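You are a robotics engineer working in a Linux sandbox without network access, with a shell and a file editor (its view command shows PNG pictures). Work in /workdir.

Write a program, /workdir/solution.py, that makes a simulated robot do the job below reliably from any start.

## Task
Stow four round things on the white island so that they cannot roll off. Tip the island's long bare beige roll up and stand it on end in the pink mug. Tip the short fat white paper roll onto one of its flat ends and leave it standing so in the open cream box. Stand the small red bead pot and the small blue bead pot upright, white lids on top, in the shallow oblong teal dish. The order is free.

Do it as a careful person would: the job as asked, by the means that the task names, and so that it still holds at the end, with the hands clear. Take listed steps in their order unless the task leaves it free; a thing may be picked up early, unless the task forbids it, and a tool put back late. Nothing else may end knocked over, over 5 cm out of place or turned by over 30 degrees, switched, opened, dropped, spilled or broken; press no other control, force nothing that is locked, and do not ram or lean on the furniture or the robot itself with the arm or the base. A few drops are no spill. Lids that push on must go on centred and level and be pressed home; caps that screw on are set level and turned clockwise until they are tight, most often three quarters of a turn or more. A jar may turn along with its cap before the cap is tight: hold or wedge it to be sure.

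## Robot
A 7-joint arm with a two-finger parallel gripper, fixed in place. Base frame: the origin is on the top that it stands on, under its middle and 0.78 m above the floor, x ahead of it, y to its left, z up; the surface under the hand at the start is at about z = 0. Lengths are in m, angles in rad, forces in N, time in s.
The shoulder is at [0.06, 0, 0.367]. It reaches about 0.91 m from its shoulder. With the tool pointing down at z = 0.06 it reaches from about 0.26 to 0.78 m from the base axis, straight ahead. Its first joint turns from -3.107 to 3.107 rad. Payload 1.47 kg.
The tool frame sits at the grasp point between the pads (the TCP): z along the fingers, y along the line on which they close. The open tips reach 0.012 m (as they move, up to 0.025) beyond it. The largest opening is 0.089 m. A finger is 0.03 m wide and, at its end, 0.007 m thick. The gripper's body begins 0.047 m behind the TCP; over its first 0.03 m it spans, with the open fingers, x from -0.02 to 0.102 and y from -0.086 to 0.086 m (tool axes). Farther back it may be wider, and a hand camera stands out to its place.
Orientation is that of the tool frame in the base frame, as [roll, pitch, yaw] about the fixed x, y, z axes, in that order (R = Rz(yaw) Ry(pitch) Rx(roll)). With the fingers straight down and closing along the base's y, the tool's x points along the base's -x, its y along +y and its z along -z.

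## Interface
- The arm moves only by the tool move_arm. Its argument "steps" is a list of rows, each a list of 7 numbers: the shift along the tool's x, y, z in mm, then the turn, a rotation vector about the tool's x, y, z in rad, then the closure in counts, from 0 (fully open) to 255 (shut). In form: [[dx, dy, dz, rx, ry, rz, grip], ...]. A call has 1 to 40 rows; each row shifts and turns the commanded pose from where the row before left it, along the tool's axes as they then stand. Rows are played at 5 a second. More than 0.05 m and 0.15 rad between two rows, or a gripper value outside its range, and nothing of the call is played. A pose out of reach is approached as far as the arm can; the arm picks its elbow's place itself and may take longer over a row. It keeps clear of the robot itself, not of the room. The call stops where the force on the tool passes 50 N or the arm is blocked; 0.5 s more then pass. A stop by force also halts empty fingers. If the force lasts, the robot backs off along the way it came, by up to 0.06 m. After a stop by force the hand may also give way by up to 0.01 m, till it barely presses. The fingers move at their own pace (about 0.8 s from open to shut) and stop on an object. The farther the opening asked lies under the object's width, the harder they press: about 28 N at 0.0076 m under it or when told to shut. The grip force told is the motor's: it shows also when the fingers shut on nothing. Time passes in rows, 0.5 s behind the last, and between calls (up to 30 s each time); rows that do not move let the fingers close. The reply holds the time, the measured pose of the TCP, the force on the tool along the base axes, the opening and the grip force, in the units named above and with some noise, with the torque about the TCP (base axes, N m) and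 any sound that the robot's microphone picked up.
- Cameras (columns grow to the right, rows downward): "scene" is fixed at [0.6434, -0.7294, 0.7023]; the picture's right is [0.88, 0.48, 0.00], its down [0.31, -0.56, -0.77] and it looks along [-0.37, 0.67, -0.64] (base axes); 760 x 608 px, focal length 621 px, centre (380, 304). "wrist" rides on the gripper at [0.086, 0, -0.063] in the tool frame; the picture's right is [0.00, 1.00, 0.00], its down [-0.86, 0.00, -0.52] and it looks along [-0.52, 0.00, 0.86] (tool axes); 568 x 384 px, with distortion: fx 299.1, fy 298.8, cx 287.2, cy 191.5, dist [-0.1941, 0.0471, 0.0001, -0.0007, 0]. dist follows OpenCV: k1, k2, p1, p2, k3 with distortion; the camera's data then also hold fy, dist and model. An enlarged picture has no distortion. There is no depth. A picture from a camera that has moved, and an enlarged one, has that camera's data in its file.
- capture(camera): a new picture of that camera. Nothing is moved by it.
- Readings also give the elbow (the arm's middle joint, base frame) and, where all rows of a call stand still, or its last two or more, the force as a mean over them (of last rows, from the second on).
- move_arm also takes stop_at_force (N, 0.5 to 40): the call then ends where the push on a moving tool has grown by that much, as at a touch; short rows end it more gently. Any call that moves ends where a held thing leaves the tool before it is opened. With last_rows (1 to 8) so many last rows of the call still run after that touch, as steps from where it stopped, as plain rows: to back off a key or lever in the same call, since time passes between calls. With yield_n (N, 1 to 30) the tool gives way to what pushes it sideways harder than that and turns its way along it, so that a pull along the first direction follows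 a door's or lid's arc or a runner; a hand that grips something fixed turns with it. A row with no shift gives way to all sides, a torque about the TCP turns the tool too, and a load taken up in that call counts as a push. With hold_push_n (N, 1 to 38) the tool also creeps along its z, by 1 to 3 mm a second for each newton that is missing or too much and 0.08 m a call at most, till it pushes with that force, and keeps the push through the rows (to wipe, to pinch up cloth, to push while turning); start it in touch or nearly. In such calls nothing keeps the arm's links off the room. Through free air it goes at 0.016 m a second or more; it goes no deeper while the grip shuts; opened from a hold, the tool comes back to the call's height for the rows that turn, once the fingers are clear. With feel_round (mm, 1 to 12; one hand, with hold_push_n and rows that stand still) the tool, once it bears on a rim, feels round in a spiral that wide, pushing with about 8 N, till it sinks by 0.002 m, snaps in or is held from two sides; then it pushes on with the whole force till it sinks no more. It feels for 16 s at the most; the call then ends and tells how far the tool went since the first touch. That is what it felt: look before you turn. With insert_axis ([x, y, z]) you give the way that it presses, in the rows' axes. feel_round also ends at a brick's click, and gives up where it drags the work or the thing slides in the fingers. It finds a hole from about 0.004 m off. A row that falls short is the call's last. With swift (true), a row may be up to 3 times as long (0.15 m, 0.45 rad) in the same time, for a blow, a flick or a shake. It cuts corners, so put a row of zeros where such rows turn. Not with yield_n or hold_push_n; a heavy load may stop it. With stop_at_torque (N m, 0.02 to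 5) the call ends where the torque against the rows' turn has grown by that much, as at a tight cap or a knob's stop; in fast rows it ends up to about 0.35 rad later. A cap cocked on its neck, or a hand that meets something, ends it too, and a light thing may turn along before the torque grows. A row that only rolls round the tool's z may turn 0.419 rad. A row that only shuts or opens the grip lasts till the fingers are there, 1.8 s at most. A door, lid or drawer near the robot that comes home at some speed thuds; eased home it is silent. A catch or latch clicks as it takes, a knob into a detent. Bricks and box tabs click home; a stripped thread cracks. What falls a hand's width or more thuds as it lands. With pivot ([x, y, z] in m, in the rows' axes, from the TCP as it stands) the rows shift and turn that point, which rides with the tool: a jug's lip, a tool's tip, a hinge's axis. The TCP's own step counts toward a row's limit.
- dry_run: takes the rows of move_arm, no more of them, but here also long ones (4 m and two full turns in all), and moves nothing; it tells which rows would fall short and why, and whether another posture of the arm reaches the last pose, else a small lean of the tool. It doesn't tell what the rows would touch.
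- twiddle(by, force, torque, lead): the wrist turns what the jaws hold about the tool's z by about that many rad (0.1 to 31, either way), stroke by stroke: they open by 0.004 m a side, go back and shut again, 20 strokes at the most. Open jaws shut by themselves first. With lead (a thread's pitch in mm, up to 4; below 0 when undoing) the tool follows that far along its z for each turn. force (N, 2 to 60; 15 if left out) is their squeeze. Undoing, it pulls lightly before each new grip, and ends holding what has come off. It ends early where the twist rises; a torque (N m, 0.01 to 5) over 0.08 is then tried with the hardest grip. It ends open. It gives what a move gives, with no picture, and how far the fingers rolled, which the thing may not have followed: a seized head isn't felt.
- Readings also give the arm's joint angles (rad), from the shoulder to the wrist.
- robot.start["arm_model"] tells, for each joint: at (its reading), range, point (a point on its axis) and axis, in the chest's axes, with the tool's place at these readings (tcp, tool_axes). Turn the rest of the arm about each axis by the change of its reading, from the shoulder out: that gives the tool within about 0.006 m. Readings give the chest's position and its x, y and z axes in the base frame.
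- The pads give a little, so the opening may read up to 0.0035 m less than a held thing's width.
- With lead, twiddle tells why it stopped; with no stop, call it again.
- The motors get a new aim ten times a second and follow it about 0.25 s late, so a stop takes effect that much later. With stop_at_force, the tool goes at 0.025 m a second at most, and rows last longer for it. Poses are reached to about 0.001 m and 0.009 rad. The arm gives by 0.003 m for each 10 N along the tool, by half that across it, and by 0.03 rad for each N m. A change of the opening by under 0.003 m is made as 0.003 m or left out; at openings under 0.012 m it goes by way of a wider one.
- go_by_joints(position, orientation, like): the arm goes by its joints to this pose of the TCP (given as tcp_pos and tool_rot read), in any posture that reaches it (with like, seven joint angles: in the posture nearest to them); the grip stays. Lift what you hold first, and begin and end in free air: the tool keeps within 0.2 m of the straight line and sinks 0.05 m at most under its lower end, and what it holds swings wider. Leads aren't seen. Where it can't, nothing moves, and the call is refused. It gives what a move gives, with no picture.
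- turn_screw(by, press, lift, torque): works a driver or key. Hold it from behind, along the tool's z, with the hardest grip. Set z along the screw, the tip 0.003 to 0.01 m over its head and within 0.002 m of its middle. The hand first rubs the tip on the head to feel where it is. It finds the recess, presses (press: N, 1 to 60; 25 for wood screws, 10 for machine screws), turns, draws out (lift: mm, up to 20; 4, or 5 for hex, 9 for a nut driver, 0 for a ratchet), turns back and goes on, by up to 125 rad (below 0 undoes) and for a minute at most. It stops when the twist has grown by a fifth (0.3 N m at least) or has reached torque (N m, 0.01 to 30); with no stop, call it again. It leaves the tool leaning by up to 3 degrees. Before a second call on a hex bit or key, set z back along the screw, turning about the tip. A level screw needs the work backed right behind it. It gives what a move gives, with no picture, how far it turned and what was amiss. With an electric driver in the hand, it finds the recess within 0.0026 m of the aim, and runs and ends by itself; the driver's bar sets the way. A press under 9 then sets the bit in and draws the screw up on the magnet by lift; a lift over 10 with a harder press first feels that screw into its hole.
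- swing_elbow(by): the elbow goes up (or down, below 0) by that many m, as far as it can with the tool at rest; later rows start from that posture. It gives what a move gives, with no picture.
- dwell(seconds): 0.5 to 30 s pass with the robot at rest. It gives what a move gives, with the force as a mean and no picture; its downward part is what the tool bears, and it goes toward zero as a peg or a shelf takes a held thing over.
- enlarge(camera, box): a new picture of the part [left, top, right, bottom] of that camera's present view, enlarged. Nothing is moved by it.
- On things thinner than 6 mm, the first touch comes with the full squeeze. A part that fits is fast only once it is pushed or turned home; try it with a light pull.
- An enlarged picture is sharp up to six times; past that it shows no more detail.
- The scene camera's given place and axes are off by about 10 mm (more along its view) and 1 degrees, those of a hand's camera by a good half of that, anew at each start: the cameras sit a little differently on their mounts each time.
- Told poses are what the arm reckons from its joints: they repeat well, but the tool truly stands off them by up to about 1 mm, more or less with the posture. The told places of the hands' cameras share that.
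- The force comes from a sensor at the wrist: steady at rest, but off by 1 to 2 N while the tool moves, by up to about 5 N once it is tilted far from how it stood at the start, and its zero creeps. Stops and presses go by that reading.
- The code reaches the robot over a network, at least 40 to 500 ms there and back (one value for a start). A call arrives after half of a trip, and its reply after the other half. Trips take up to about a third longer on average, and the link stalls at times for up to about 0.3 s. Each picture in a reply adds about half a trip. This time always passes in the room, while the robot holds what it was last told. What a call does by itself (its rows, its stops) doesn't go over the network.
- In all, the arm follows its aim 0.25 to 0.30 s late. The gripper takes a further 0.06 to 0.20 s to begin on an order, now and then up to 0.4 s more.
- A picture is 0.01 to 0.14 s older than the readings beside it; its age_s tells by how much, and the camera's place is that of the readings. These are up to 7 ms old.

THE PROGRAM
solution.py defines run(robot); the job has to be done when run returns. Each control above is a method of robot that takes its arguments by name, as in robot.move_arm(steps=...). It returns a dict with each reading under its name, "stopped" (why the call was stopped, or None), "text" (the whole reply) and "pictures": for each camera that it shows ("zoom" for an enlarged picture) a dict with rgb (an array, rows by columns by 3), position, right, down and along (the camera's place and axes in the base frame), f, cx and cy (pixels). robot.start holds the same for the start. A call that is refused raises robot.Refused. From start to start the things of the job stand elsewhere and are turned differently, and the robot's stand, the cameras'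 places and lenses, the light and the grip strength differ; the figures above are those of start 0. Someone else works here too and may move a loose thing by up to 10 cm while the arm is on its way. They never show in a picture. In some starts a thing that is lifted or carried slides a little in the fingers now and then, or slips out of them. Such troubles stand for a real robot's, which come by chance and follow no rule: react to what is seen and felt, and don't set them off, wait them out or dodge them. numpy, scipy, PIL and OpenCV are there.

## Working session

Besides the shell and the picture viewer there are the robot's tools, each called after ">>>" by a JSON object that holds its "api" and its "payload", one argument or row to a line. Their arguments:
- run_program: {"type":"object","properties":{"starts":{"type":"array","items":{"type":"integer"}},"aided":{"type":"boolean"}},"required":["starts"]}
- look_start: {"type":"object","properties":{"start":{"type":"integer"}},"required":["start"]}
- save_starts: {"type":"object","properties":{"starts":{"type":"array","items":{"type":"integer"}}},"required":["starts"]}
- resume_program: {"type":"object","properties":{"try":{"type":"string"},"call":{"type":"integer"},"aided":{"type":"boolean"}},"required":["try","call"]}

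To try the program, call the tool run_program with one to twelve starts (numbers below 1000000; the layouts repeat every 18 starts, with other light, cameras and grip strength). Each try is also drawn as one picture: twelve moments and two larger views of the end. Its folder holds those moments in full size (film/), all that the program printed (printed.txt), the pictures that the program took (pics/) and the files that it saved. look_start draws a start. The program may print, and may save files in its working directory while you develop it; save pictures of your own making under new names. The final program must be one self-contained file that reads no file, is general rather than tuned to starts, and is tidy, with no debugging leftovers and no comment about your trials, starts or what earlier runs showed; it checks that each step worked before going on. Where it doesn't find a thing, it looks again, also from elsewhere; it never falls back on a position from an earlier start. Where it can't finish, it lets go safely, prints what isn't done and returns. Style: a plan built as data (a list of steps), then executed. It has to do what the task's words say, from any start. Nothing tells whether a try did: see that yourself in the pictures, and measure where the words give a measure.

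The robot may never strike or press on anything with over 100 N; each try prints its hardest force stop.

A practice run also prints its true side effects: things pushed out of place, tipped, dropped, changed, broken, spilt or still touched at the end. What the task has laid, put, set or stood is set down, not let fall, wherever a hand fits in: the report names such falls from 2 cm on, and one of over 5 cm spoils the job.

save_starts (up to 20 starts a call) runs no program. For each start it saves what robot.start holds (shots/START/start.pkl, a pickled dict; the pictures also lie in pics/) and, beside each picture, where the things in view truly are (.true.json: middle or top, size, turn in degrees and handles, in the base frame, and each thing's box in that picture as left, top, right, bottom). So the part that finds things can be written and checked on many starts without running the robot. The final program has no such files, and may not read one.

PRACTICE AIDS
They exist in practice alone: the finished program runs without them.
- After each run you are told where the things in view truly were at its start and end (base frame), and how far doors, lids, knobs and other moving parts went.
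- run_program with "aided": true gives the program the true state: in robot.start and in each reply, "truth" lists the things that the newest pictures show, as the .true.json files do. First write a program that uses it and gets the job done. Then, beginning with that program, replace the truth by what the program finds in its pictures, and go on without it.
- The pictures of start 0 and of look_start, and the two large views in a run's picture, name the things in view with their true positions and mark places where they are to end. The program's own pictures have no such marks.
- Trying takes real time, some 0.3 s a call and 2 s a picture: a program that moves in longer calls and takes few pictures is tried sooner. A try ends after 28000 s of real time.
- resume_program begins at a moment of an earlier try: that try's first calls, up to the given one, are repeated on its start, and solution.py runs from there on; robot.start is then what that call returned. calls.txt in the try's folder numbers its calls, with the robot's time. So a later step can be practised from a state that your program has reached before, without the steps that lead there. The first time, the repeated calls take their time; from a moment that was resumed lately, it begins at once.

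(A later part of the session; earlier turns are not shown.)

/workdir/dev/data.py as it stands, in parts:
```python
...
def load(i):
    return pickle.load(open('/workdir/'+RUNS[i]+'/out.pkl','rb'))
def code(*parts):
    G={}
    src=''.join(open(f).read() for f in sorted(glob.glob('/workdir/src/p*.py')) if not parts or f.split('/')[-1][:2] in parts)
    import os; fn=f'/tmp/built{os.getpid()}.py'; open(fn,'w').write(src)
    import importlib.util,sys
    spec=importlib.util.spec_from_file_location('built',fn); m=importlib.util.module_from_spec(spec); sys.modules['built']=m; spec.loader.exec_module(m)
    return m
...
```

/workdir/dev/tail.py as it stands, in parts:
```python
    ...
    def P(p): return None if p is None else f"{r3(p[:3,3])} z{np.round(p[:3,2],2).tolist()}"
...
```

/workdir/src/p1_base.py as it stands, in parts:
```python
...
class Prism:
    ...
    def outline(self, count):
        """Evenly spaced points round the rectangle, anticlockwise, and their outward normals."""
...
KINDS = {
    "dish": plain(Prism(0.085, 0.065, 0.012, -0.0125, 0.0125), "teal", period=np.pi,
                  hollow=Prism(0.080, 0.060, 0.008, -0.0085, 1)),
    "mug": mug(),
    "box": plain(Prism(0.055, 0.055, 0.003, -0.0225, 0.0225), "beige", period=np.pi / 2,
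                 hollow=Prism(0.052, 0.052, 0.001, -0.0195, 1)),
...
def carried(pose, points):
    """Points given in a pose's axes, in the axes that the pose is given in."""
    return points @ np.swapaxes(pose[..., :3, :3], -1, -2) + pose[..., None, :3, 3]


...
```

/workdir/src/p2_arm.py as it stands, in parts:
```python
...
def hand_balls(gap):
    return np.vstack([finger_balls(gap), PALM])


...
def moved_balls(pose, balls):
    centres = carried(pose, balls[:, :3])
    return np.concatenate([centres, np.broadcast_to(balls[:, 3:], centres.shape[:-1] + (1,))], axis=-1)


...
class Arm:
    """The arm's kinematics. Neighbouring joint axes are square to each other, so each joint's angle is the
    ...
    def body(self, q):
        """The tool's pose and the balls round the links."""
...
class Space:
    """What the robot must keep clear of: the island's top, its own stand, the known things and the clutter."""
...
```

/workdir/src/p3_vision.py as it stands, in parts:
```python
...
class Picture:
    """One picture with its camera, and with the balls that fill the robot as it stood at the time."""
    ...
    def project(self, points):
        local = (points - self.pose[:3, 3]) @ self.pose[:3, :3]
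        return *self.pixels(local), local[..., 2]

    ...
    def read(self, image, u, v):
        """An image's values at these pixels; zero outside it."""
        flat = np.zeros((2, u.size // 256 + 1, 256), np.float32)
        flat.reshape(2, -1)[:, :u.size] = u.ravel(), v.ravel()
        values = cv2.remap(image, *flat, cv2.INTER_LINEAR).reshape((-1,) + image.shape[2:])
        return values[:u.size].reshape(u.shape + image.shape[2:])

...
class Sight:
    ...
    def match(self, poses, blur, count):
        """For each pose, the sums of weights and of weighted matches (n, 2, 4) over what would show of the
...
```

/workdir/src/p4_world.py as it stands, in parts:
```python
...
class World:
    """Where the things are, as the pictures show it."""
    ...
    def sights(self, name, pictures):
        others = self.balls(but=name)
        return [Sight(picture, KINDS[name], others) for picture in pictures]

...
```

```bash
cd /workdir && head -130 runs/009_start0/log.txt | cut -c1-220
```

```text
   0.0 cpu    1 find dish 1pics [0.339, -0.332, 0.012] z[0.0, 0.0, 1.0] fit 0.76 w1.0
   0.0 cpu    1 find mug 1pics [0.481, 0.015, 0.048] z[0.0, 0.0, 1.0] fit 0.83 w1.0
   0.0 cpu    1 find box 1pics [0.513, -0.144, 0.022] z[0.0, 0.0, 1.0] fit 0.89 w1.0
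   0.0 cpu    1 find red pot 1pics [0.382, -0.123, 0.032] z[0.0, 0.0, 1.0] fit 0.52 w1.0
   0.0 cpu    1 find blue pot 1pics [0.221, -0.238, 0.032] z[0.0, 0.0, 1.0] fit 0.51 w1.0
   0.0 cpu    2 find long roll 1pics [0.273, 0.324, 0.021] z[-0.9, 0.43, 0.0] fit 0.85 w1.0
   0.0 cpu    2    move_arm 3 {} tcp [0.455, 0.084, 0.36] F [0.0, -0.2, -0.1] gap 0.0888   
   3.2 cpu    2    go_by_joints 0 {} tcp [0.28, -0.187, 0.376] F [0.1, 0.3, 0.2] gap 0.0888   dq 0.01
   5.7 cpu    2    go_by_joints 0 {} tcp [0.205, -0.209, 0.376] F [0.4, 0.3, 0.4] gap 0.0888   dq 0.02
   7.0 cpu    2    pic 0 wrist ['survey']
   7.0 cpu    2    go_by_joints 0 {} tcp [0.501, -0.138, 0.496] F [-0.1, 0.2, 0.2] gap 0.0888   dq 0.02
   9.6 cpu    2    pic 1 wrist ['survey']
   9.6 cpu    2    go_by_joints 0 {} tcp [0.341, 0.132, 0.472] F [0.1, 0.3, 0.1] gap 0.0888   dq 0.01
  12.0 cpu    2    go_by_joints 0 {} tcp [0.166, 0.164, 0.404] F [0.0, 0.3, -0.2] gap 0.0888   dq 0.00
  14.3 cpu    2    pic 2 wrist ['survey']
  14.3 cpu    2    go_by_joints 0 {} tcp [0.453, 0.152, 0.468] F [-0.2, 0.3, 0.0] gap 0.0888   dq 0.00
  16.4 cpu    2    go_by_joints 0 {} tcp [0.562, 0.066, 0.442] F [0.0, 0.2, 0.0] gap 0.0888   dq 0.03
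  18.3 cpu    2    pic 3 wrist ['survey']
  18.3 cpu    2    pic 4 scene ['survey']
  18.3 cpu    3 find dish 5pics [0.325, -0.332, 0.012] z[0.0, 0.0, 1.0] fit 0.72 w3.7
  18.3 cpu    4 find box 5pics [0.507, -0.152, 0.022] z[0.0, 0.0, 1.0] fit 0.65 w5.0
  18.3 cpu    4 find mug 5pics [0.478, 0.001, 0.048] z[0.0, 0.0, 1.0] fit 0.43 w5.0
  18.3 cpu    6 find long roll 5pics [0.276, 0.317, 0.021] z[-0.9, 0.44, 0.0] fit 0.64 w2.6
  18.3 cpu    6 find dish 1pics [0.339, -0.33, 0.012] z[0.0, 0.0, 1.0] fit 0.73 w1.0
  18.3 cpu    6 find dish 1pics [0.338, -0.33, 0.012] z[0.0, 0.0, 1.0] fit 0.72 w1.0
  18.3 cpu    6 find box 1pics [0.513, -0.144, 0.022] z[0.0, 0.0, 1.0] fit 0.88 w1.0
  18.3 cpu    7 find box 1pics [0.513, -0.144, 0.022] z[0.0, 0.0, 1.0] fit 0.87 w1.0
  18.3 cpu    7 find mug 1pics [0.481, 0.015, 0.048] z[0.0, 0.0, 1.0] fit 0.83 w1.0
  18.3 cpu    7 find mug 1pics [0.481, 0.015, 0.048] z[0.0, 0.0, 1.0] fit 0.82 w1.0
  18.3 cpu    7 find long roll 1pics [0.273, 0.324, 0.021] z[-0.9, 0.43, 0.0] fit 0.85 w1.0
  18.3 cpu    7 find long roll 1pics [0.273, 0.324, 0.021] z[-0.9, 0.43, 0.0] fit 0.85 w1.0
  18.3 cpu   10 find red pot 7pics [0.381, -0.129, 0.032] z[0.0, 0.0, 1.0] fit 0.37 w7.0
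  18.3 cpu   11 find blue pot 7pics [0.218, -0.243, 0.032] z[0.0, 0.0, 1.0] fit 0.39 w5.4
  18.3 cpu   25 find paper roll 7pics [0.626, -0.005, 0.033] z[0.69, 0.72, 0.0] fit 0.53 w5.6
  18.3 cpu   29    go_by_joints 0 {} tcp [0.514, -0.175, 0.439] F [0.3, 0.4, 0.2] gap 0.0888   dq 0.05
  46.9 cpu   29    go_by_joints 0 {} tcp [0.377, -0.333, 0.452] F [0.2, 0.5, 0.4] gap 0.0888   dq 0.01
  49.9 cpu   29    pic 5 wrist ['survey']
  49.9 cpu   29    go_by_joints 0 {} tcp [0.42, -0.137, 0.455] F [0.4, 0.3, 0.1] gap 0.0888   dq 0.03
  52.6 cpu   29    pic 6 wrist ['survey']
  52.6 cpu   29    go_by_joints 0 {} tcp [0.393, 0.217, 0.448] F [0.4, -0.2, -0.1] gap 0.0888   dq 0.15
  54.5 cpu   29    go_by_joints 0 {} tcp [0.307, 0.321, 0.456] F [0.1, -0.2, -0.7] gap 0.0888   dq 0.06
  55.8 cpu   29    pic 7 wrist ['survey']
  55.8 cpu   30    go_by_joints 0 {} tcp [0.372, 0.244, 0.381] F [0.3, 0.0, -0.3] gap 0.0888   dq 0.01
  58.3 cpu   30    go_by_joints 0 {} tcp [0.369, -0.098, 0.37] F [0.3, 0.1, -0.2] gap 0.0888   dq 0.04
  61.4 cpu   30    go_by_joints 0 {} tcp [0.302, -0.18, 0.356] F [0.4, 0.2, -0.1] gap 0.0888   dq 0.05
  62.7 cpu   30    go_by_joints 0 {} tcp [0.062, -0.192, 0.377] F [0.3, 0.0, -0.1] gap 0.0888   dq 0.00
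  64.2 cpu   30    go_by_joints 0 {} tcp [0.03, -0.161, 0.363] F [0.3, 0.0, -0.1] gap 0.0888   dq 0.01
  65.3 cpu   30    pic 8 wrist ['survey']
  65.3 cpu   30    pic 9 scene ['survey']
  65.3 cpu   39 find red pot 12pics [0.381, -0.129, 0.032] z[0.0, 0.0, 1.0] fit 0.37 w11.9
  65.3 cpu   41 find blue pot 12pics [0.22, -0.243, 0.032] z[0.0, 0.0, 1.0] fit 0.37 w10.5
  65.3 cpu   67 find paper roll 12pics [0.625, -0.004, 0.033] z[0.7, 0.71, 0.0] fit 0.53 w8.8
  65.3 cpu   76 map_clutter dish [0.335, -0.334] fit 0.82 w10.3; box [0.512, -0.15] fit 0.82 w10.9; mug [0.481, 0.006] fit 0.66 w11.8; long roll [0.276, 0.307] fit 0.83 w8.6; red pot [0.381, -0.129] fit 0.36 w11.9; blue 
  65.3 cpu   79 plan red pot
      take cost 0.3 tcp [0.381, -0.13, 0.048] z[0.13, 0.12, -0.98] hold [0.002, 0.0, 0.016] z[-0.17, 0.0, -0.98]
      leave cost 0.3 tcp [0.294, -0.338, 0.052] z[0.17, -0.0, -0.98] hold [0.002, 0.0, 0.016] z[-0.17, 0.0, -0.98]
  65.3 cpu   79    move_arm 1 {} tcp [0.03, -0.161, 0.363] F [0.1, -0.1, -0.2] gap 0.064   
  96.9 cpu   79    go_by_joints 0 {} tcp [0.283, -0.125, 0.49] F [-0.2, 1.0, 0.7] gap 0.064   dq 0.12
  99.2 cpu   79    go_by_joints 0 {} tcp [0.226, -0.14, 0.52] F [-0.2, 0.7, 0.2] gap 0.064   dq 0.07
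 100.9 cpu   79    go_by_joints 0 {} tcp [0.347, -0.175, 0.203] F [0.0, 0.4, 0.4] gap 0.064   dq 0.02
 103.3 cpu   79    go_by_joints 0 {} tcp [0.369, -0.14, 0.136] F [0.0, -0.2, 0.1] gap 0.064   dq 0.16
 104.6 cpu   79    pic 11 scene ['take']
 104.6 cpu   79    pic 12 wrist ['take']
 104.6 cpu   80 find red pot 2pics None 
 104.6 cpu   80 recheck red pot True d[0, 0, 0] a0.0 fit 0.45 w1.8 -> fit 0.45 w1.8
 104.6 cpu   80 find blue pot 2pics None 
 104.6 cpu   80    move_arm 1 {} tcp [0.37, -0.141, 0.137] F [0.0, 0.1, 0.1] gap 0.064   
 106.5 cpu   80    move_arm 19 {'stop_at_force': 5} tcp [0.38, -0.13, 0.05] F [0.0, 0.1, -0.1] gap 0.064   
 110.8 cpu   80    move_arm 1 {} tcp [0.38, -0.13, 0.05] F [0.3, 0.3, 0.0] gap 0.0352   
 112.6 cpu   80    move_arm 2 {} tcp [0.38, -0.129, 0.062] F [0.2, 0.0, -0.8] gap 0.0348   
 113.6 cpu   80    move_arm 2 {} tcp [0.381, -0.13, 0.078] F [0.2, 0.0, -0.8] gap 0.0348   
 114.6 cpu   80    move_arm 7 {} tcp [0.381, -0.13, 0.128] F [-0.1, 0.1, -0.9] gap 0.0348   
 116.7 cpu   80    pic 13 scene ['leave']
 116.7 cpu   80    pic 14 wrist ['leave']
 116.7 cpu   80 best_near red pot d[2, 2, -1] a0.3 fit 0.51 w0.4 -> 0.6150248871990638 [0.384, -0.127, 0.109] z[-0.0, -0.0, 1.0]
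 116.7 cpu   81    go_by_joints 0 {} tcp [0.294, -0.338, 0.108] F [0.1, 0.2, -0.8] gap 0.0348   dq 0.01
 118.5 cpu   81    pic 15 scene ['leave']
 118.5 cpu   81    pic 16 wrist ['leave']
 118.5 cpu   81 best_near red pot d[-8, 0, 8] a6.3 fit 0.44 w0.7 -> 0.49107446922001036 [0.289, -0.338, 0.097] z[-0.11, -0.0, 0.99]
 118.5 cpu   81 recheck dish True d[4, -2, 0] a0.0 fit 0.66 w1.5 -> fit 0.75 w1.5
 118.5 cpu   82 find blue pot 2pics None 
 118.5 cpu   82    go_by_joints 0 {} tcp [0.304, -0.338, 0.102] F [0.1, 0.0, -0.5] gap 0.0348   dq 0.01
 121.3 cpu   82    pic 17 scene ['leave']
 121.3 cpu   82    pic 18 wrist ['leave']
 121.3 cpu   82 best_near red pot d[-3, -1, 2] a1.8 fit 0.49 w0.5 -> 0.5373961636114795 [0.296, -0.34, 0.094] z[-0.03, -0.01, 1.0]
 121.3 cpu   82 recheck dish True d[0, 2, 0] a0.0 fit 0.73 w1.4 -> fit 0.76 w1.4
 121.3 cpu   83 find blue pot 2pics None 
 121.3 cpu   83    move_arm 1 {} tcp [0.306, -0.336, 0.1] F [0.1, 0.0, -0.7] gap 0.0348   
 123.4 cpu   83    move_arm 9 {'stop_at_force': 4} tcp [0.308, -0.335, 0.056] F [-0.1, 0.1, 1.3] gap 0.0348   
 125.8 cpu   83    move_arm 25 {'stop_at_force': 3} tcp [0.307, -0.335, 0.056] F [0.4, 0.4, 0.5] gap 0.0348 stopped in row 3: the force on the tool changed by as much as was asked; the commanded pose now lies on the row'
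 126.9 cpu   83    pic 19 scene ['lower', 'leave']
 126.9 cpu   83    pic 20 wrist ['lower', 'leave']
 126.9 cpu   83 best_near red pot d[0, 0, 0] a0.0 fit 0.49 w0.6 -> 0.4922620230151077 [0.299, -0.337, 0.048] z[-0.0, -0.0, 1.0]
 126.9 cpu   83    move_arm 6 {} tcp [0.306, -0.335, 0.099] F [0.2, -0.2, -0.9] gap 0.0348   
 129.4 cpu   83 lower red pot False dz 55.8
 129.4 cpu   83    go_by_joints 0 {} tcp [0.303, -0.338, 0.102] F [0.0, -0.1, -0.9] gap 0.0348   dq 0.02
 130.2 cpu   83    pic 21 scene ['leave']
 130.2 cpu   84    pic 22 wrist ['leave']
 130.2 cpu   84 best_near red pot d[0, 0, 1] a0.9 fit 0.46 w0.7 -> 0.5207449813693291 [0.295, -0.34, 0.096] z[-0.05, -0.01, 1.0]
 130.2 cpu   84 recheck dish True d[0, 0, 0] a0.0 fit 0.75 w1.4 -> fit 0.75 w1.4
 130.2 cpu   85 find blue pot 2pics None 
 130.2 cpu   85    move_arm 1 {} tcp [0.307, -0.336, 0.098] F [0.1, -0.2, -0.7] gap 0.0348   
 132.3 cpu   85    move_arm 9 {'stop_at_force': 4} tcp [0.308, -0.335, 0.056] F [0.2, 0.3, 0.5] gap 0.0348 stopped in row 9: the force on the tool changed by as much as was asked; the commanded pose now lies on the row's
 134.9 cpu   85    pic 23 scene ['lower', 'leave']
 134.9 cpu   85    pic 24 wrist ['lower', 'leave']
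 134.9 cpu   85 best_near red pot d[0, 0, 0] a0.0 fit 0.52 w0.7 -> 0.521274746784441 [0.299, -0.337, 0.05] z[-0.0, -0.0, 1.0]
 134.9 cpu   85    move_arm 6 {} tcp [0.307, -0.336, 0.098] F [0.1, 0.0, -1.0] gap 0.0348   
 137.4 cpu   85 lower red pot False dz 55.8
 137.4 cpu   85    go_by_joints 0 {} tcp [0.303, -0.338, 0.102] F [0.2, 0.1, -0.7] gap 0.0348   dq 0.04
 138.3 cpu   85    pic 25 scene ['leave']
 138.3 cpu   85    pic 26 wrist ['leave']
 138.3 cpu   86 best_near red pot d[0, 0, 0] a0.0 fit 0.50 w0.6 -> 0.5040180828733845 [0.295, -0.34, 0.095] z[-0.05, -0.01, 1.0]
 138.3 cpu   86 recheck dish True d[0, 0, 0] a0.0 fit 0.75 w1.4 -> fit 0.75 w1.4
 138.3 cpu   86 find blue pot 2pics None 
 138.3 cpu   86    move_arm 1 {} tcp [0.307, -0.336, 0.099] F [0.2, 0.0, -0.9] gap 0.0348   
 140.4 cpu   86    move_arm 10 {'stop_at_force': 4} tcp [0.308, -0.335, 0.056] F [0.5, 0.0, 0.2] gap 0.0348 stopped in row 10: the force on the tool changed by as much as was asked; the commanded pose now lies on the row
 143.2 cpu   86    pic 27 scene ['lower', 'leave']
 143.2 cpu   86    pic 28 wrist ['lower', 'leave']
 143.2 cpu   87 best_near red pot d[0, 0, 0] a0.0 fit 0.49 w0.6 -> 0.4910384335843429 [0.299, -0.337, 0.05] z[-0.0, -0.0, 1.0]
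 143.2 cpu   87    move_arm 6 {} tcp [0.307, -0.335, 0.099] F [0.2, 0.1, -0.8] gap 0.0348   
 145.7 cpu   87 lower red pot False dz 56.7
 145.7 cpu   87    go_by_joints 0 {} tcp [0.304, -0.338, 0.102] F [0.2, 0.2, -0.7] gap 0.0348   dq 0.02
 146.6 cpu   87    pic 29 scene ['leave']
 146.6 cpu   87    pic 30 wrist ['leave']
 146.6 cpu   87 best_near red pot d[0, 0, 0] a0.0 fit 0.52 w0.6 -> 0.5244606278867934 [0.295, -0.34, 0.096] z[-0.04, -0.01, 1.0]
 146.6 cpu   87 recheck dish True d[0, 0, 0] a0.0 fit 0.75 w1.4 -> fit 0.75 w1.4
 146.6 cpu   88 find blue pot 2pics None 
 146.6 cpu   88    move_arm 1 {} tcp [0.306, -0.335, 0.098] F [0.1, 0.1, -0.9] gap 0.0348   
 148.7 cpu   88    move_arm 9 {'stop_at_force': 4} tcp [0.308, -0.335, 0.056] F [0.5, 0.1, 0.1] gap 0.0348 stopped in row 9: the force on the tool changed by as much as was asked; the commanded pose now lies on the row's
 151.4 cpu   88    pic 31 scene ['lower', 'leave']
```

View /workdir/runs/009_start0/film.png

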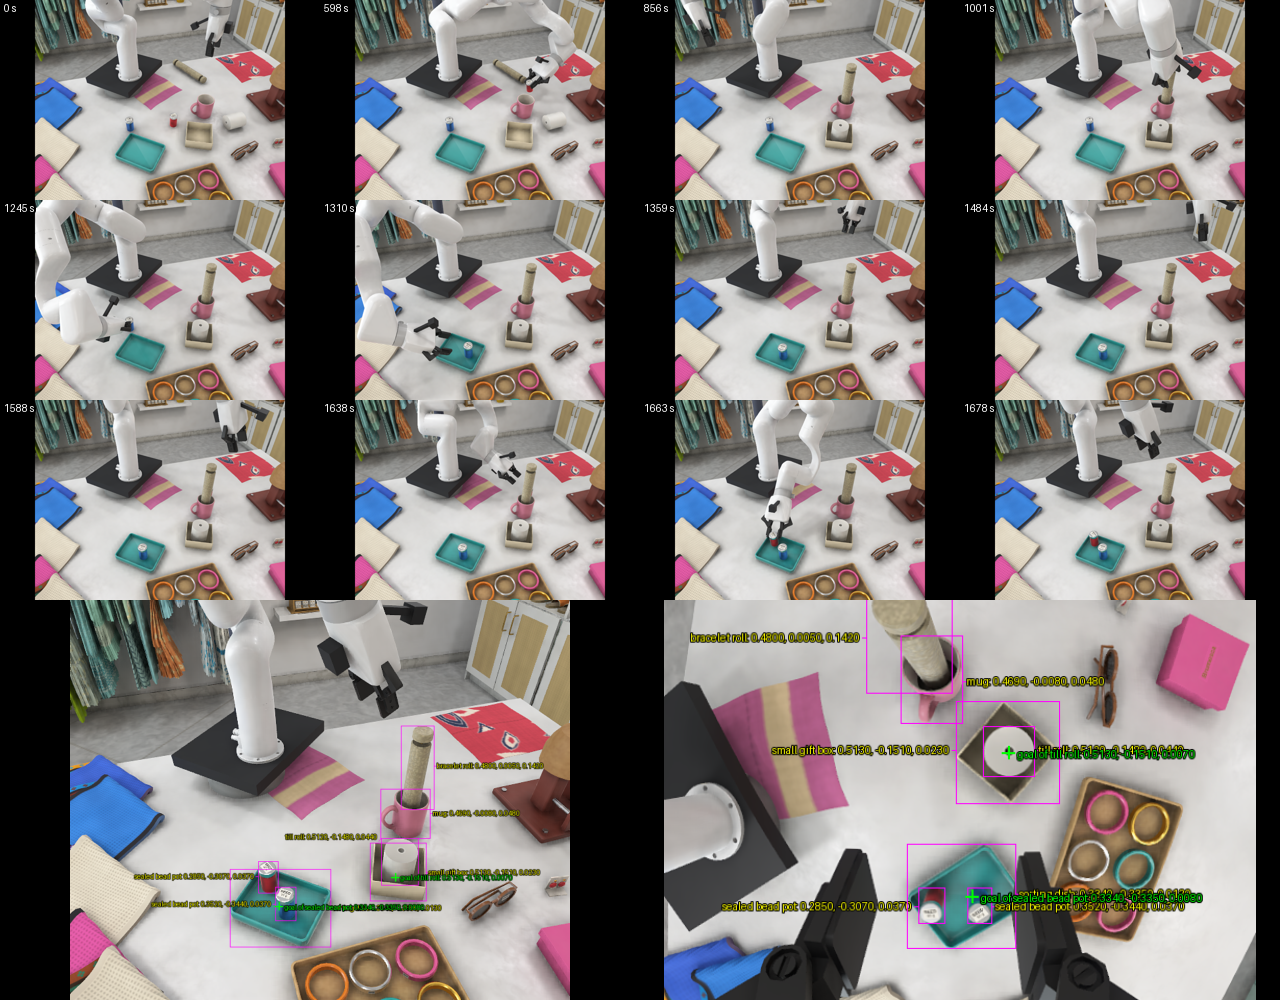

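```bash
cd /workdir && cat > dev/sh.py <<'EOF'
import sys,time,glob; sys.path.insert(0,'/workdir/dev')
from data import *
import cv2
m=code()
def shots(run):
    d=glob.glob(f'/workdir/runs/{run}')[0]
    s,S=pickle.load(open(d+'/shots.pkl','rb')); return s,S,m.Arm(s)
def picture(arm,sh,corr=None):
    links=arm.body(sh['joints'])[1]
    return m.Picture(sh['camera'],sh['data'],np.vstack([links,m.moved_balls(sh['pose'],m.hand_balls(sh['gap']))]),corr or sh['corr'])
def draw(im,p,n,T,M=np.array([[1,0,0],[0,1,0]]),col=(0,255,0)):
    for part in m.KINDS[n].parts:
        r=part.shape.outline(40)[0]
        for zz in(part.shape.low,part.shape.high):
            a,b,d=p.project(m.carried(T,np.column_stack([r,np.full(len(r),zz)])))
            for x,y in (np.column_stack([a,b,np.ones(len(a))])@M.T)[d>0.02]: cv2.circle(im,(int(round(x)),int(round(y))),1,col,-1)
def tile(p,n,T,size=300,others=(),pad=1.3):
    u,v,d=p.project(T[:3,3]); h=min(int(m.KINDS[n].reach*p.focal[0]/max(d,.03)*pad)+4,300)
    im=np.clip(p.rgb,0,255).astype(np.uint8); k=size/2/h
    M=np.array([[k,0,size/2-k*u],[0,k,size/2-k*v]]); t=cv2.warpAffine(im,M,(size,size),flags=cv2.INTER_CUBIC)
    draw(t,p,n,T,M)
    for o in others: draw(t,p,n,o,M,(255,0,255))
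    return t
def sheet(tiles,cols,fn='/workdir/pics/w.png'):
    tiles=list(tiles); tiles+=[0*tiles[0]]*(-len(tiles)%cols)
    cv2.imwrite(fn,np.vstack([np.hstack(tiles[k:k+cols]) for k in range(0,len(tiles),cols)])[...,::-1])
EOF
cat > /tmp/a.py <<'EOF'
import sys; sys.path.insert(0,'/workdir/dev')
from sh import *
s,S,arm=shots('009_start0')
T=[]
for k in (0,4,11,12,13,14,15,16,19,20):
    p=picture(arm,S[k],S[12]['corr']); P=S[max(k,11)]['things']['red pot']
    tr=[t for t in S[k]['truth'] if t['name']=='sealed bead pot']
    print(k,P[:3,3].round(3),[t['centre'] for t in tr])
    T.append(tile(p,'red pot',P))
sheet(T,5)
print(S[12]['corr']['wrist'].round(4))
EOF
python3 /tmp/a.py
```

```text
0 [ 0.381 -0.129  0.032] [[0.381, -0.129, 0.032], [0.219, -0.245, 0.032]]
4 [ 0.381 -0.129  0.032] [[0.381, -0.129, 0.032], [0.219, -0.245, 0.032]]
11 [ 0.381 -0.129  0.032] [[0.381, -0.129, 0.032], [0.219, -0.245, 0.032]]
12 [ 0.381 -0.129  0.032] [[0.381, -0.129, 0.032], [0.219, -0.245, 0.032]]
13 [ 0.382 -0.129  0.11 ] [[0.382, -0.129, 0.11], [0.219, -0.245, 0.032]]
14 [ 0.382 -0.129  0.11 ] [[0.382, -0.129, 0.11], [0.219, -0.245, 0.032]]
15 [ 0.298 -0.338  0.09 ] [[0.294, -0.338, 0.091]]
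16 [ 0.298 -0.338  0.09 ] [[0.295, -0.338, 0.091], [0.219, -0.245, 0.032]]
19 [ 0.299 -0.337  0.048] [[0.306, -0.335, 0.039], [0.219, -0.245, 0.032]]
20 [ 0.299 -0.337  0.048] [[0.306, -0.335, 0.039], [0.219, -0.245, 0.032]]
[[ 9.999e-01  1.280e-02  2.800e-03  5.900e-03]
 [-1.280e-02  9.999e-01  2.200e-03  2.000e-04]
 [-2.800e-03 -2.200e-03  1.000e+00  2.700e-03]
 [ 0.000e+00  0.000e+00  0.000e+00  1.000e+00]]
```

View /workdir/pics/w.png

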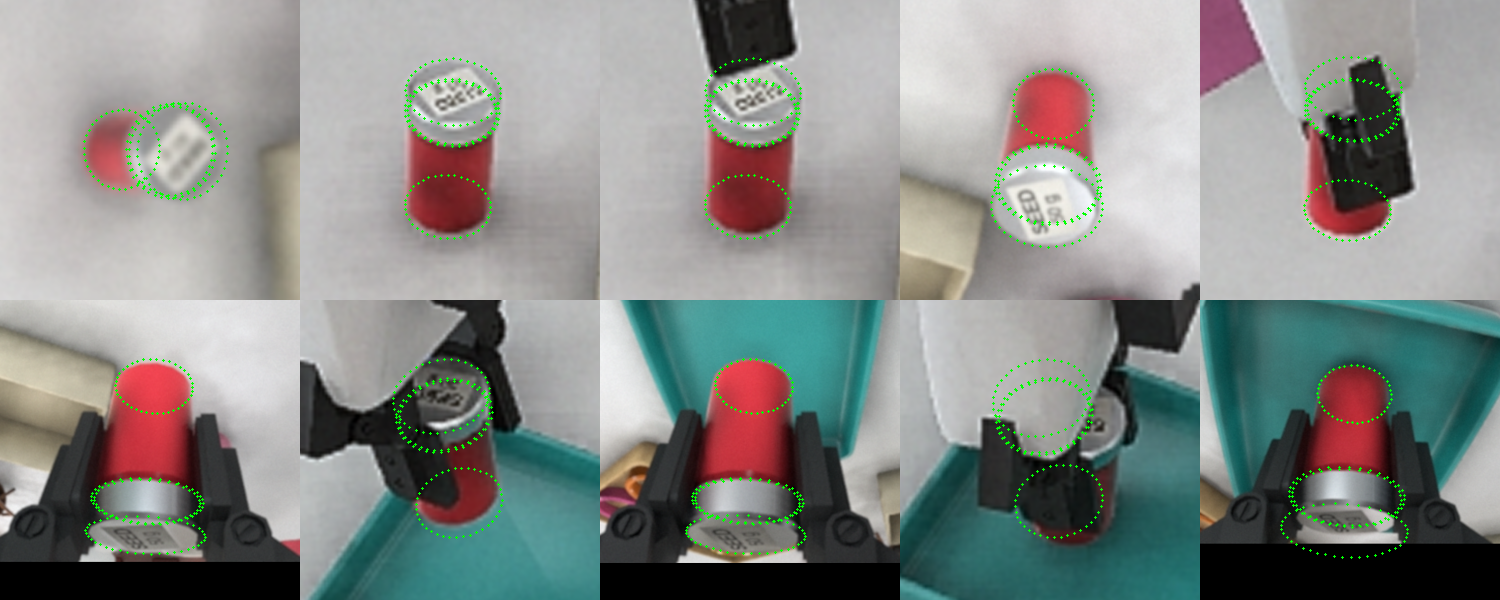

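```bash
cd /workdir && cat > /tmp/a.py <<'EOF'
import sys; sys.path.insert(0,'/workdir/dev')
from sh import *
s,S,arm=shots('009_start0')
for k in (0,1,4,11,12,13,14,16):
    p=picture(arm,S[k],S[12]['corr']); w=m.World(m.Space(arm)); w.things.update(S[max(k,11)]['things'])
    for n in ('red pot','blue pot','paper roll','mug'):
        P=w.things[n]; si=w.sights(n,[p])[0]
        sums,share=si.match(P[None],0,24)
        if share[0]<0.2: continue
        u,v,d=p.project(P[:3,3]+[0,0,-0.015]); 
        print(k,p.camera,n,'edges own other surr',(sums[0,1]/(sums[0,0]+1e-6)).round(2),'share %.2f'%share[0],'hue/sat',[round(float(p.read(c,np.array([u]),np.array([v]))[0]),2) for c in p.chroma])
EOF
python3 /tmp/a.py; grep -n "best_near\|lower\|carry_out\|plan \|RAISED" runs/009_start0/log.txt | grep -v "red pot" | cut -c1-200 | head -60
```

```text
0 wrist red pot edges own other surr [0.3  0.5  0.99 0.85] share 1.00 hue/sat [-46.18, 0.01]
0 wrist blue pot edges own other surr [0.18 0.   1.   1.  ] share 1.00 hue/sat [49.55, 0.01]
0 wrist paper roll edges own other surr [0.3  0.93 0.88 0.  ] share 0.47 hue/sat [40.52, 0.02]
0 wrist mug edges own other surr [0.46 0.9  1.   0.95] share 1.00 hue/sat [-19.77, 0.31]
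1 wrist red pot edges own other surr [0.26 0.16 0.99 0.93] share 1.00 hue/sat [24.83, 0.0]
1 wrist blue pot edges own other surr [0.28 0.59 0.97 0.86] share 1.00 hue/sat [-143.05, 0.48]
1 wrist paper roll edges own other surr [0.47 1.   0.02 0.  ] share 1.00 hue/sat [54.58, 0.02]
1 wrist mug edges own other surr [0.45 0.55 1.   0.91] share 1.00 hue/sat [32.11, 0.12]
4 scene red pot edges own other surr [0.35 0.74 0.98 0.95] share 1.00 hue/sat [-2.54, 0.65]
4 scene blue pot edges own other surr [0.3  0.75 0.98 0.94] share 1.00 hue/sat [-142.24, 0.54]
4 scene paper roll edges own other surr [0.4  0.98 0.96 0.  ] share 1.00 hue/sat [31.1, 0.04]
4 scene mug edges own other surr [0.51 0.92 1.   0.95] share 1.00 hue/sat [-15.13, 0.34]
11 scene red pot edges own other surr [0.37 0.74 0.98 0.94] share 0.91 hue/sat [-2.31, 0.64]
11 scene blue pot edges own other surr [0.3  0.75 0.98 0.94] share 1.00 hue/sat [-143.23, 0.54]
11 scene paper roll edges own other surr [0.39 0.97 0.97 0.  ] share 1.00 hue/sat [35.65, 0.04]
11 scene mug edges own other surr [0.52 0.93 1.   0.95] share 1.00 hue/sat [-14.57, 0.34]
12 wrist red pot edges own other surr [0.28 0.73 1.   0.81] share 1.00 hue/sat [-3.56, 0.64]
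12 wrist paper roll edges own other surr [0.39 0.95 0.98 0.16] share 0.84 hue/sat [48.71, 0.04]
12 wrist mug edges own other surr [0.38 0.9  1.   0.86] share 0.71 hue/sat [-16.04, 0.27]
13 scene red pot edges own other surr [0.48 0.44 0.   1.  ] share 0.22 hue/sat [55.5, 0.04]
13 scene blue pot edges own other surr [0.3  0.75 0.98 0.94] share 1.00 hue/sat [-143.38, 0.55]
13 scene paper roll edges own other surr [0.36 0.97 0.97 0.  ] share 1.00 hue/sat [37.45, 0.04]
13 scene mug edges own other surr [0.52 0.93 1.   0.95] share 1.00 hue/sat [-13.68, 0.35]
14 wrist red pot edges own other surr [0.35 0.91 1.   0.77] share 0.58 hue/sat [-3.69, 0.68]
16 wrist red pot edges own other surr [0.47 0.98 1.   0.8 ] share 0.58 hue/sat [-3.4, 0.68]
16 wrist blue pot edges own other surr [0.1  0.73 1.   0.55] share 0.62 hue/sat [-141.85, 0.51]
16 wrist paper roll edges own other surr [0.34 0.96 0.99 0.17] share 0.81 hue/sat [31.04, 0.04]
16 wrist mug edges own other surr [0.4  0.99 0.   0.95] share 0.23 hue/sat [0.0, 0.0]
91: 126.9 cpu   83    pic 19 scene ['lower', 'leave']
92: 126.9 cpu   83    pic 20 wrist ['lower', 'leave']
104: 134.9 cpu   85    pic 23 scene ['lower', 'leave']
105: 134.9 cpu   85    pic 24 wrist ['lower', 'leave']
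117: 143.2 cpu   86    pic 27 scene ['lower', 'leave']
118: 143.2 cpu   86    pic 28 wrist ['lower', 'leave']
130: 151.4 cpu   88    pic 31 scene ['lower', 'leave']
131: 151.4 cpu   88    pic 32 wrist ['lower', 'leave']
143: 159.6 cpu   90    pic 35 scene ['lower', 'leave']
144: 159.6 cpu   90    pic 36 wrist ['lower', 'leave']
161: 175.4 cpu   93    pic 41 scene ['lower', 'leave', 'recover']
162: 175.4 cpu   93    pic 42 wrist ['lower', 'leave', 'recover']
173: 183.4 cpu   94    pic 45 scene ['lower', 'leave', 'recover']
174: 183.4 cpu   94    pic 46 wrist ['lower', 'leave', 'recover']
185: 191.6 cpu   96    pic 49 scene ['lower', 'leave', 'recover']
186: 191.6 cpu   96    pic 50 wrist ['lower', 'leave', 'recover']
197: 199.8 cpu   97    pic 53 scene ['lower', 'leave', 'recover']
198: 199.8 cpu   97    pic 54 wrist ['lower', 'leave', 'recover']
209: 207.9 cpu   98    pic 57 scene ['lower', 'leave', 'recover']
210: 207.9 cpu   98    pic 58 wrist ['lower', 'leave', 'recover']
221: 215.9 cpu  100    pic 61 scene ['lower', 'leave', 'recover']
222: 215.9 cpu  100    pic 62 wrist ['lower', 'leave', 'recover']
282: 272.5 cpu  113    pic 77 scene ['lower', 'leave']
283: 272.5 cpu  113    pic 78 wrist ['lower', 'leave']
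295: 281.3 cpu  115    pic 81 scene ['lower', 'leave']
296: 281.3 cpu  115    pic 82 wrist ['lower', 'leave']
309: 290.3 cpu  116    pic 85 scene ['lower', 'leave']
310: 290.3 cpu  116    pic 86 wrist ['lower', 'leave']
323: 299.0 cpu  118    pic 89 scene ['lower', 'leave']
324: 299.0 cpu  118    pic 90 wrist ['lower', 'leave']
337: 307.8 cpu  119    pic 93 scene ['lower', 'leave']
338: 307.8 cpu  119    pic 94 wrist ['lower', 'leave']
350: 315.7 cpu  121    pic 97 scene ['lower', 'leave']
351: 315.7 cpu  121    pic 98 wrist ['lower', 'leave']
368: 331.1 cpu  124    pic 103 scene ['lower', 'leave', 'recover']
369: 331.1 cpu  124    pic 104 wrist ['lower', 'leave', 'recover']
382: 341.2 cpu  126    pic 107 scene ['lower', 'leave', 'recover']
383: 341.2 cpu  126    pic 108 wrist ['lower', 'leave', 'recover']
396: 351.2 cpu  128    pic 111 scene ['lower', 'leave', 'recover']
397: 351.2 cpu  128    pic 112 wrist ['lower', 'leave', 'recover']
410: 361.2 cpu  130    pic 115 scene ['lower', 'leave', 'recover']
411: 361.2 cpu  130    pic 116 wrist ['lower', 'leave', 'recover']
424: 371.0 cpu  132    pic 119 scene ['lower', 'leave', 'recover']
425: 371.0 cpu  132    pic 120 wrist ['lower', 'leave', 'recover']
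438: 380.9 cpu  133    pic 123 scene ['lower', 'leave', 'recover']
439: 380.9 cpu  133    pic 124 wrist ['lower', 'leave', 'recover']
592: 555.4 cpu  177    pic 161 scene ['lower', 'leave']
593: 555.4 cpu  177    pic 162 wrist ['lower', 'leave']
605: 563.4 cpu  178    pic 165 scene ['lower', 'leave']
606: 563.4 cpu  178    pic 166 wrist ['lower', 'leave']
618: 571.2 cpu  180    pic 169 scene ['lower', 'leave']
619: 571.2 cpu  180    pic 170 wrist ['lower', 'leave']
631: 579.0 cpu  181    pic 173 scene ['lower', 'leave']
632: 579.0 cpu  181    pic 174 wrist ['lower', 'leave']
644: 586.7 cpu  183    pic 177 scene ['lower', 'leave']
645: 586.7 cpu  183    pic 178 wrist ['lower', 'leave']
662: 603.9 cpu  186    pic 183 scene ['lower', 'leave', 'recover']
663: 603.9 cpu  186    pic 184 wrist ['lower', 'leave', 'recover']
674: 612.1 cpu  188    pic 187 scene ['lower', 'leave', 'recover']
675: 612.1 cpu  188    pic 188 wrist ['lower', 'leave', 'recover']
```

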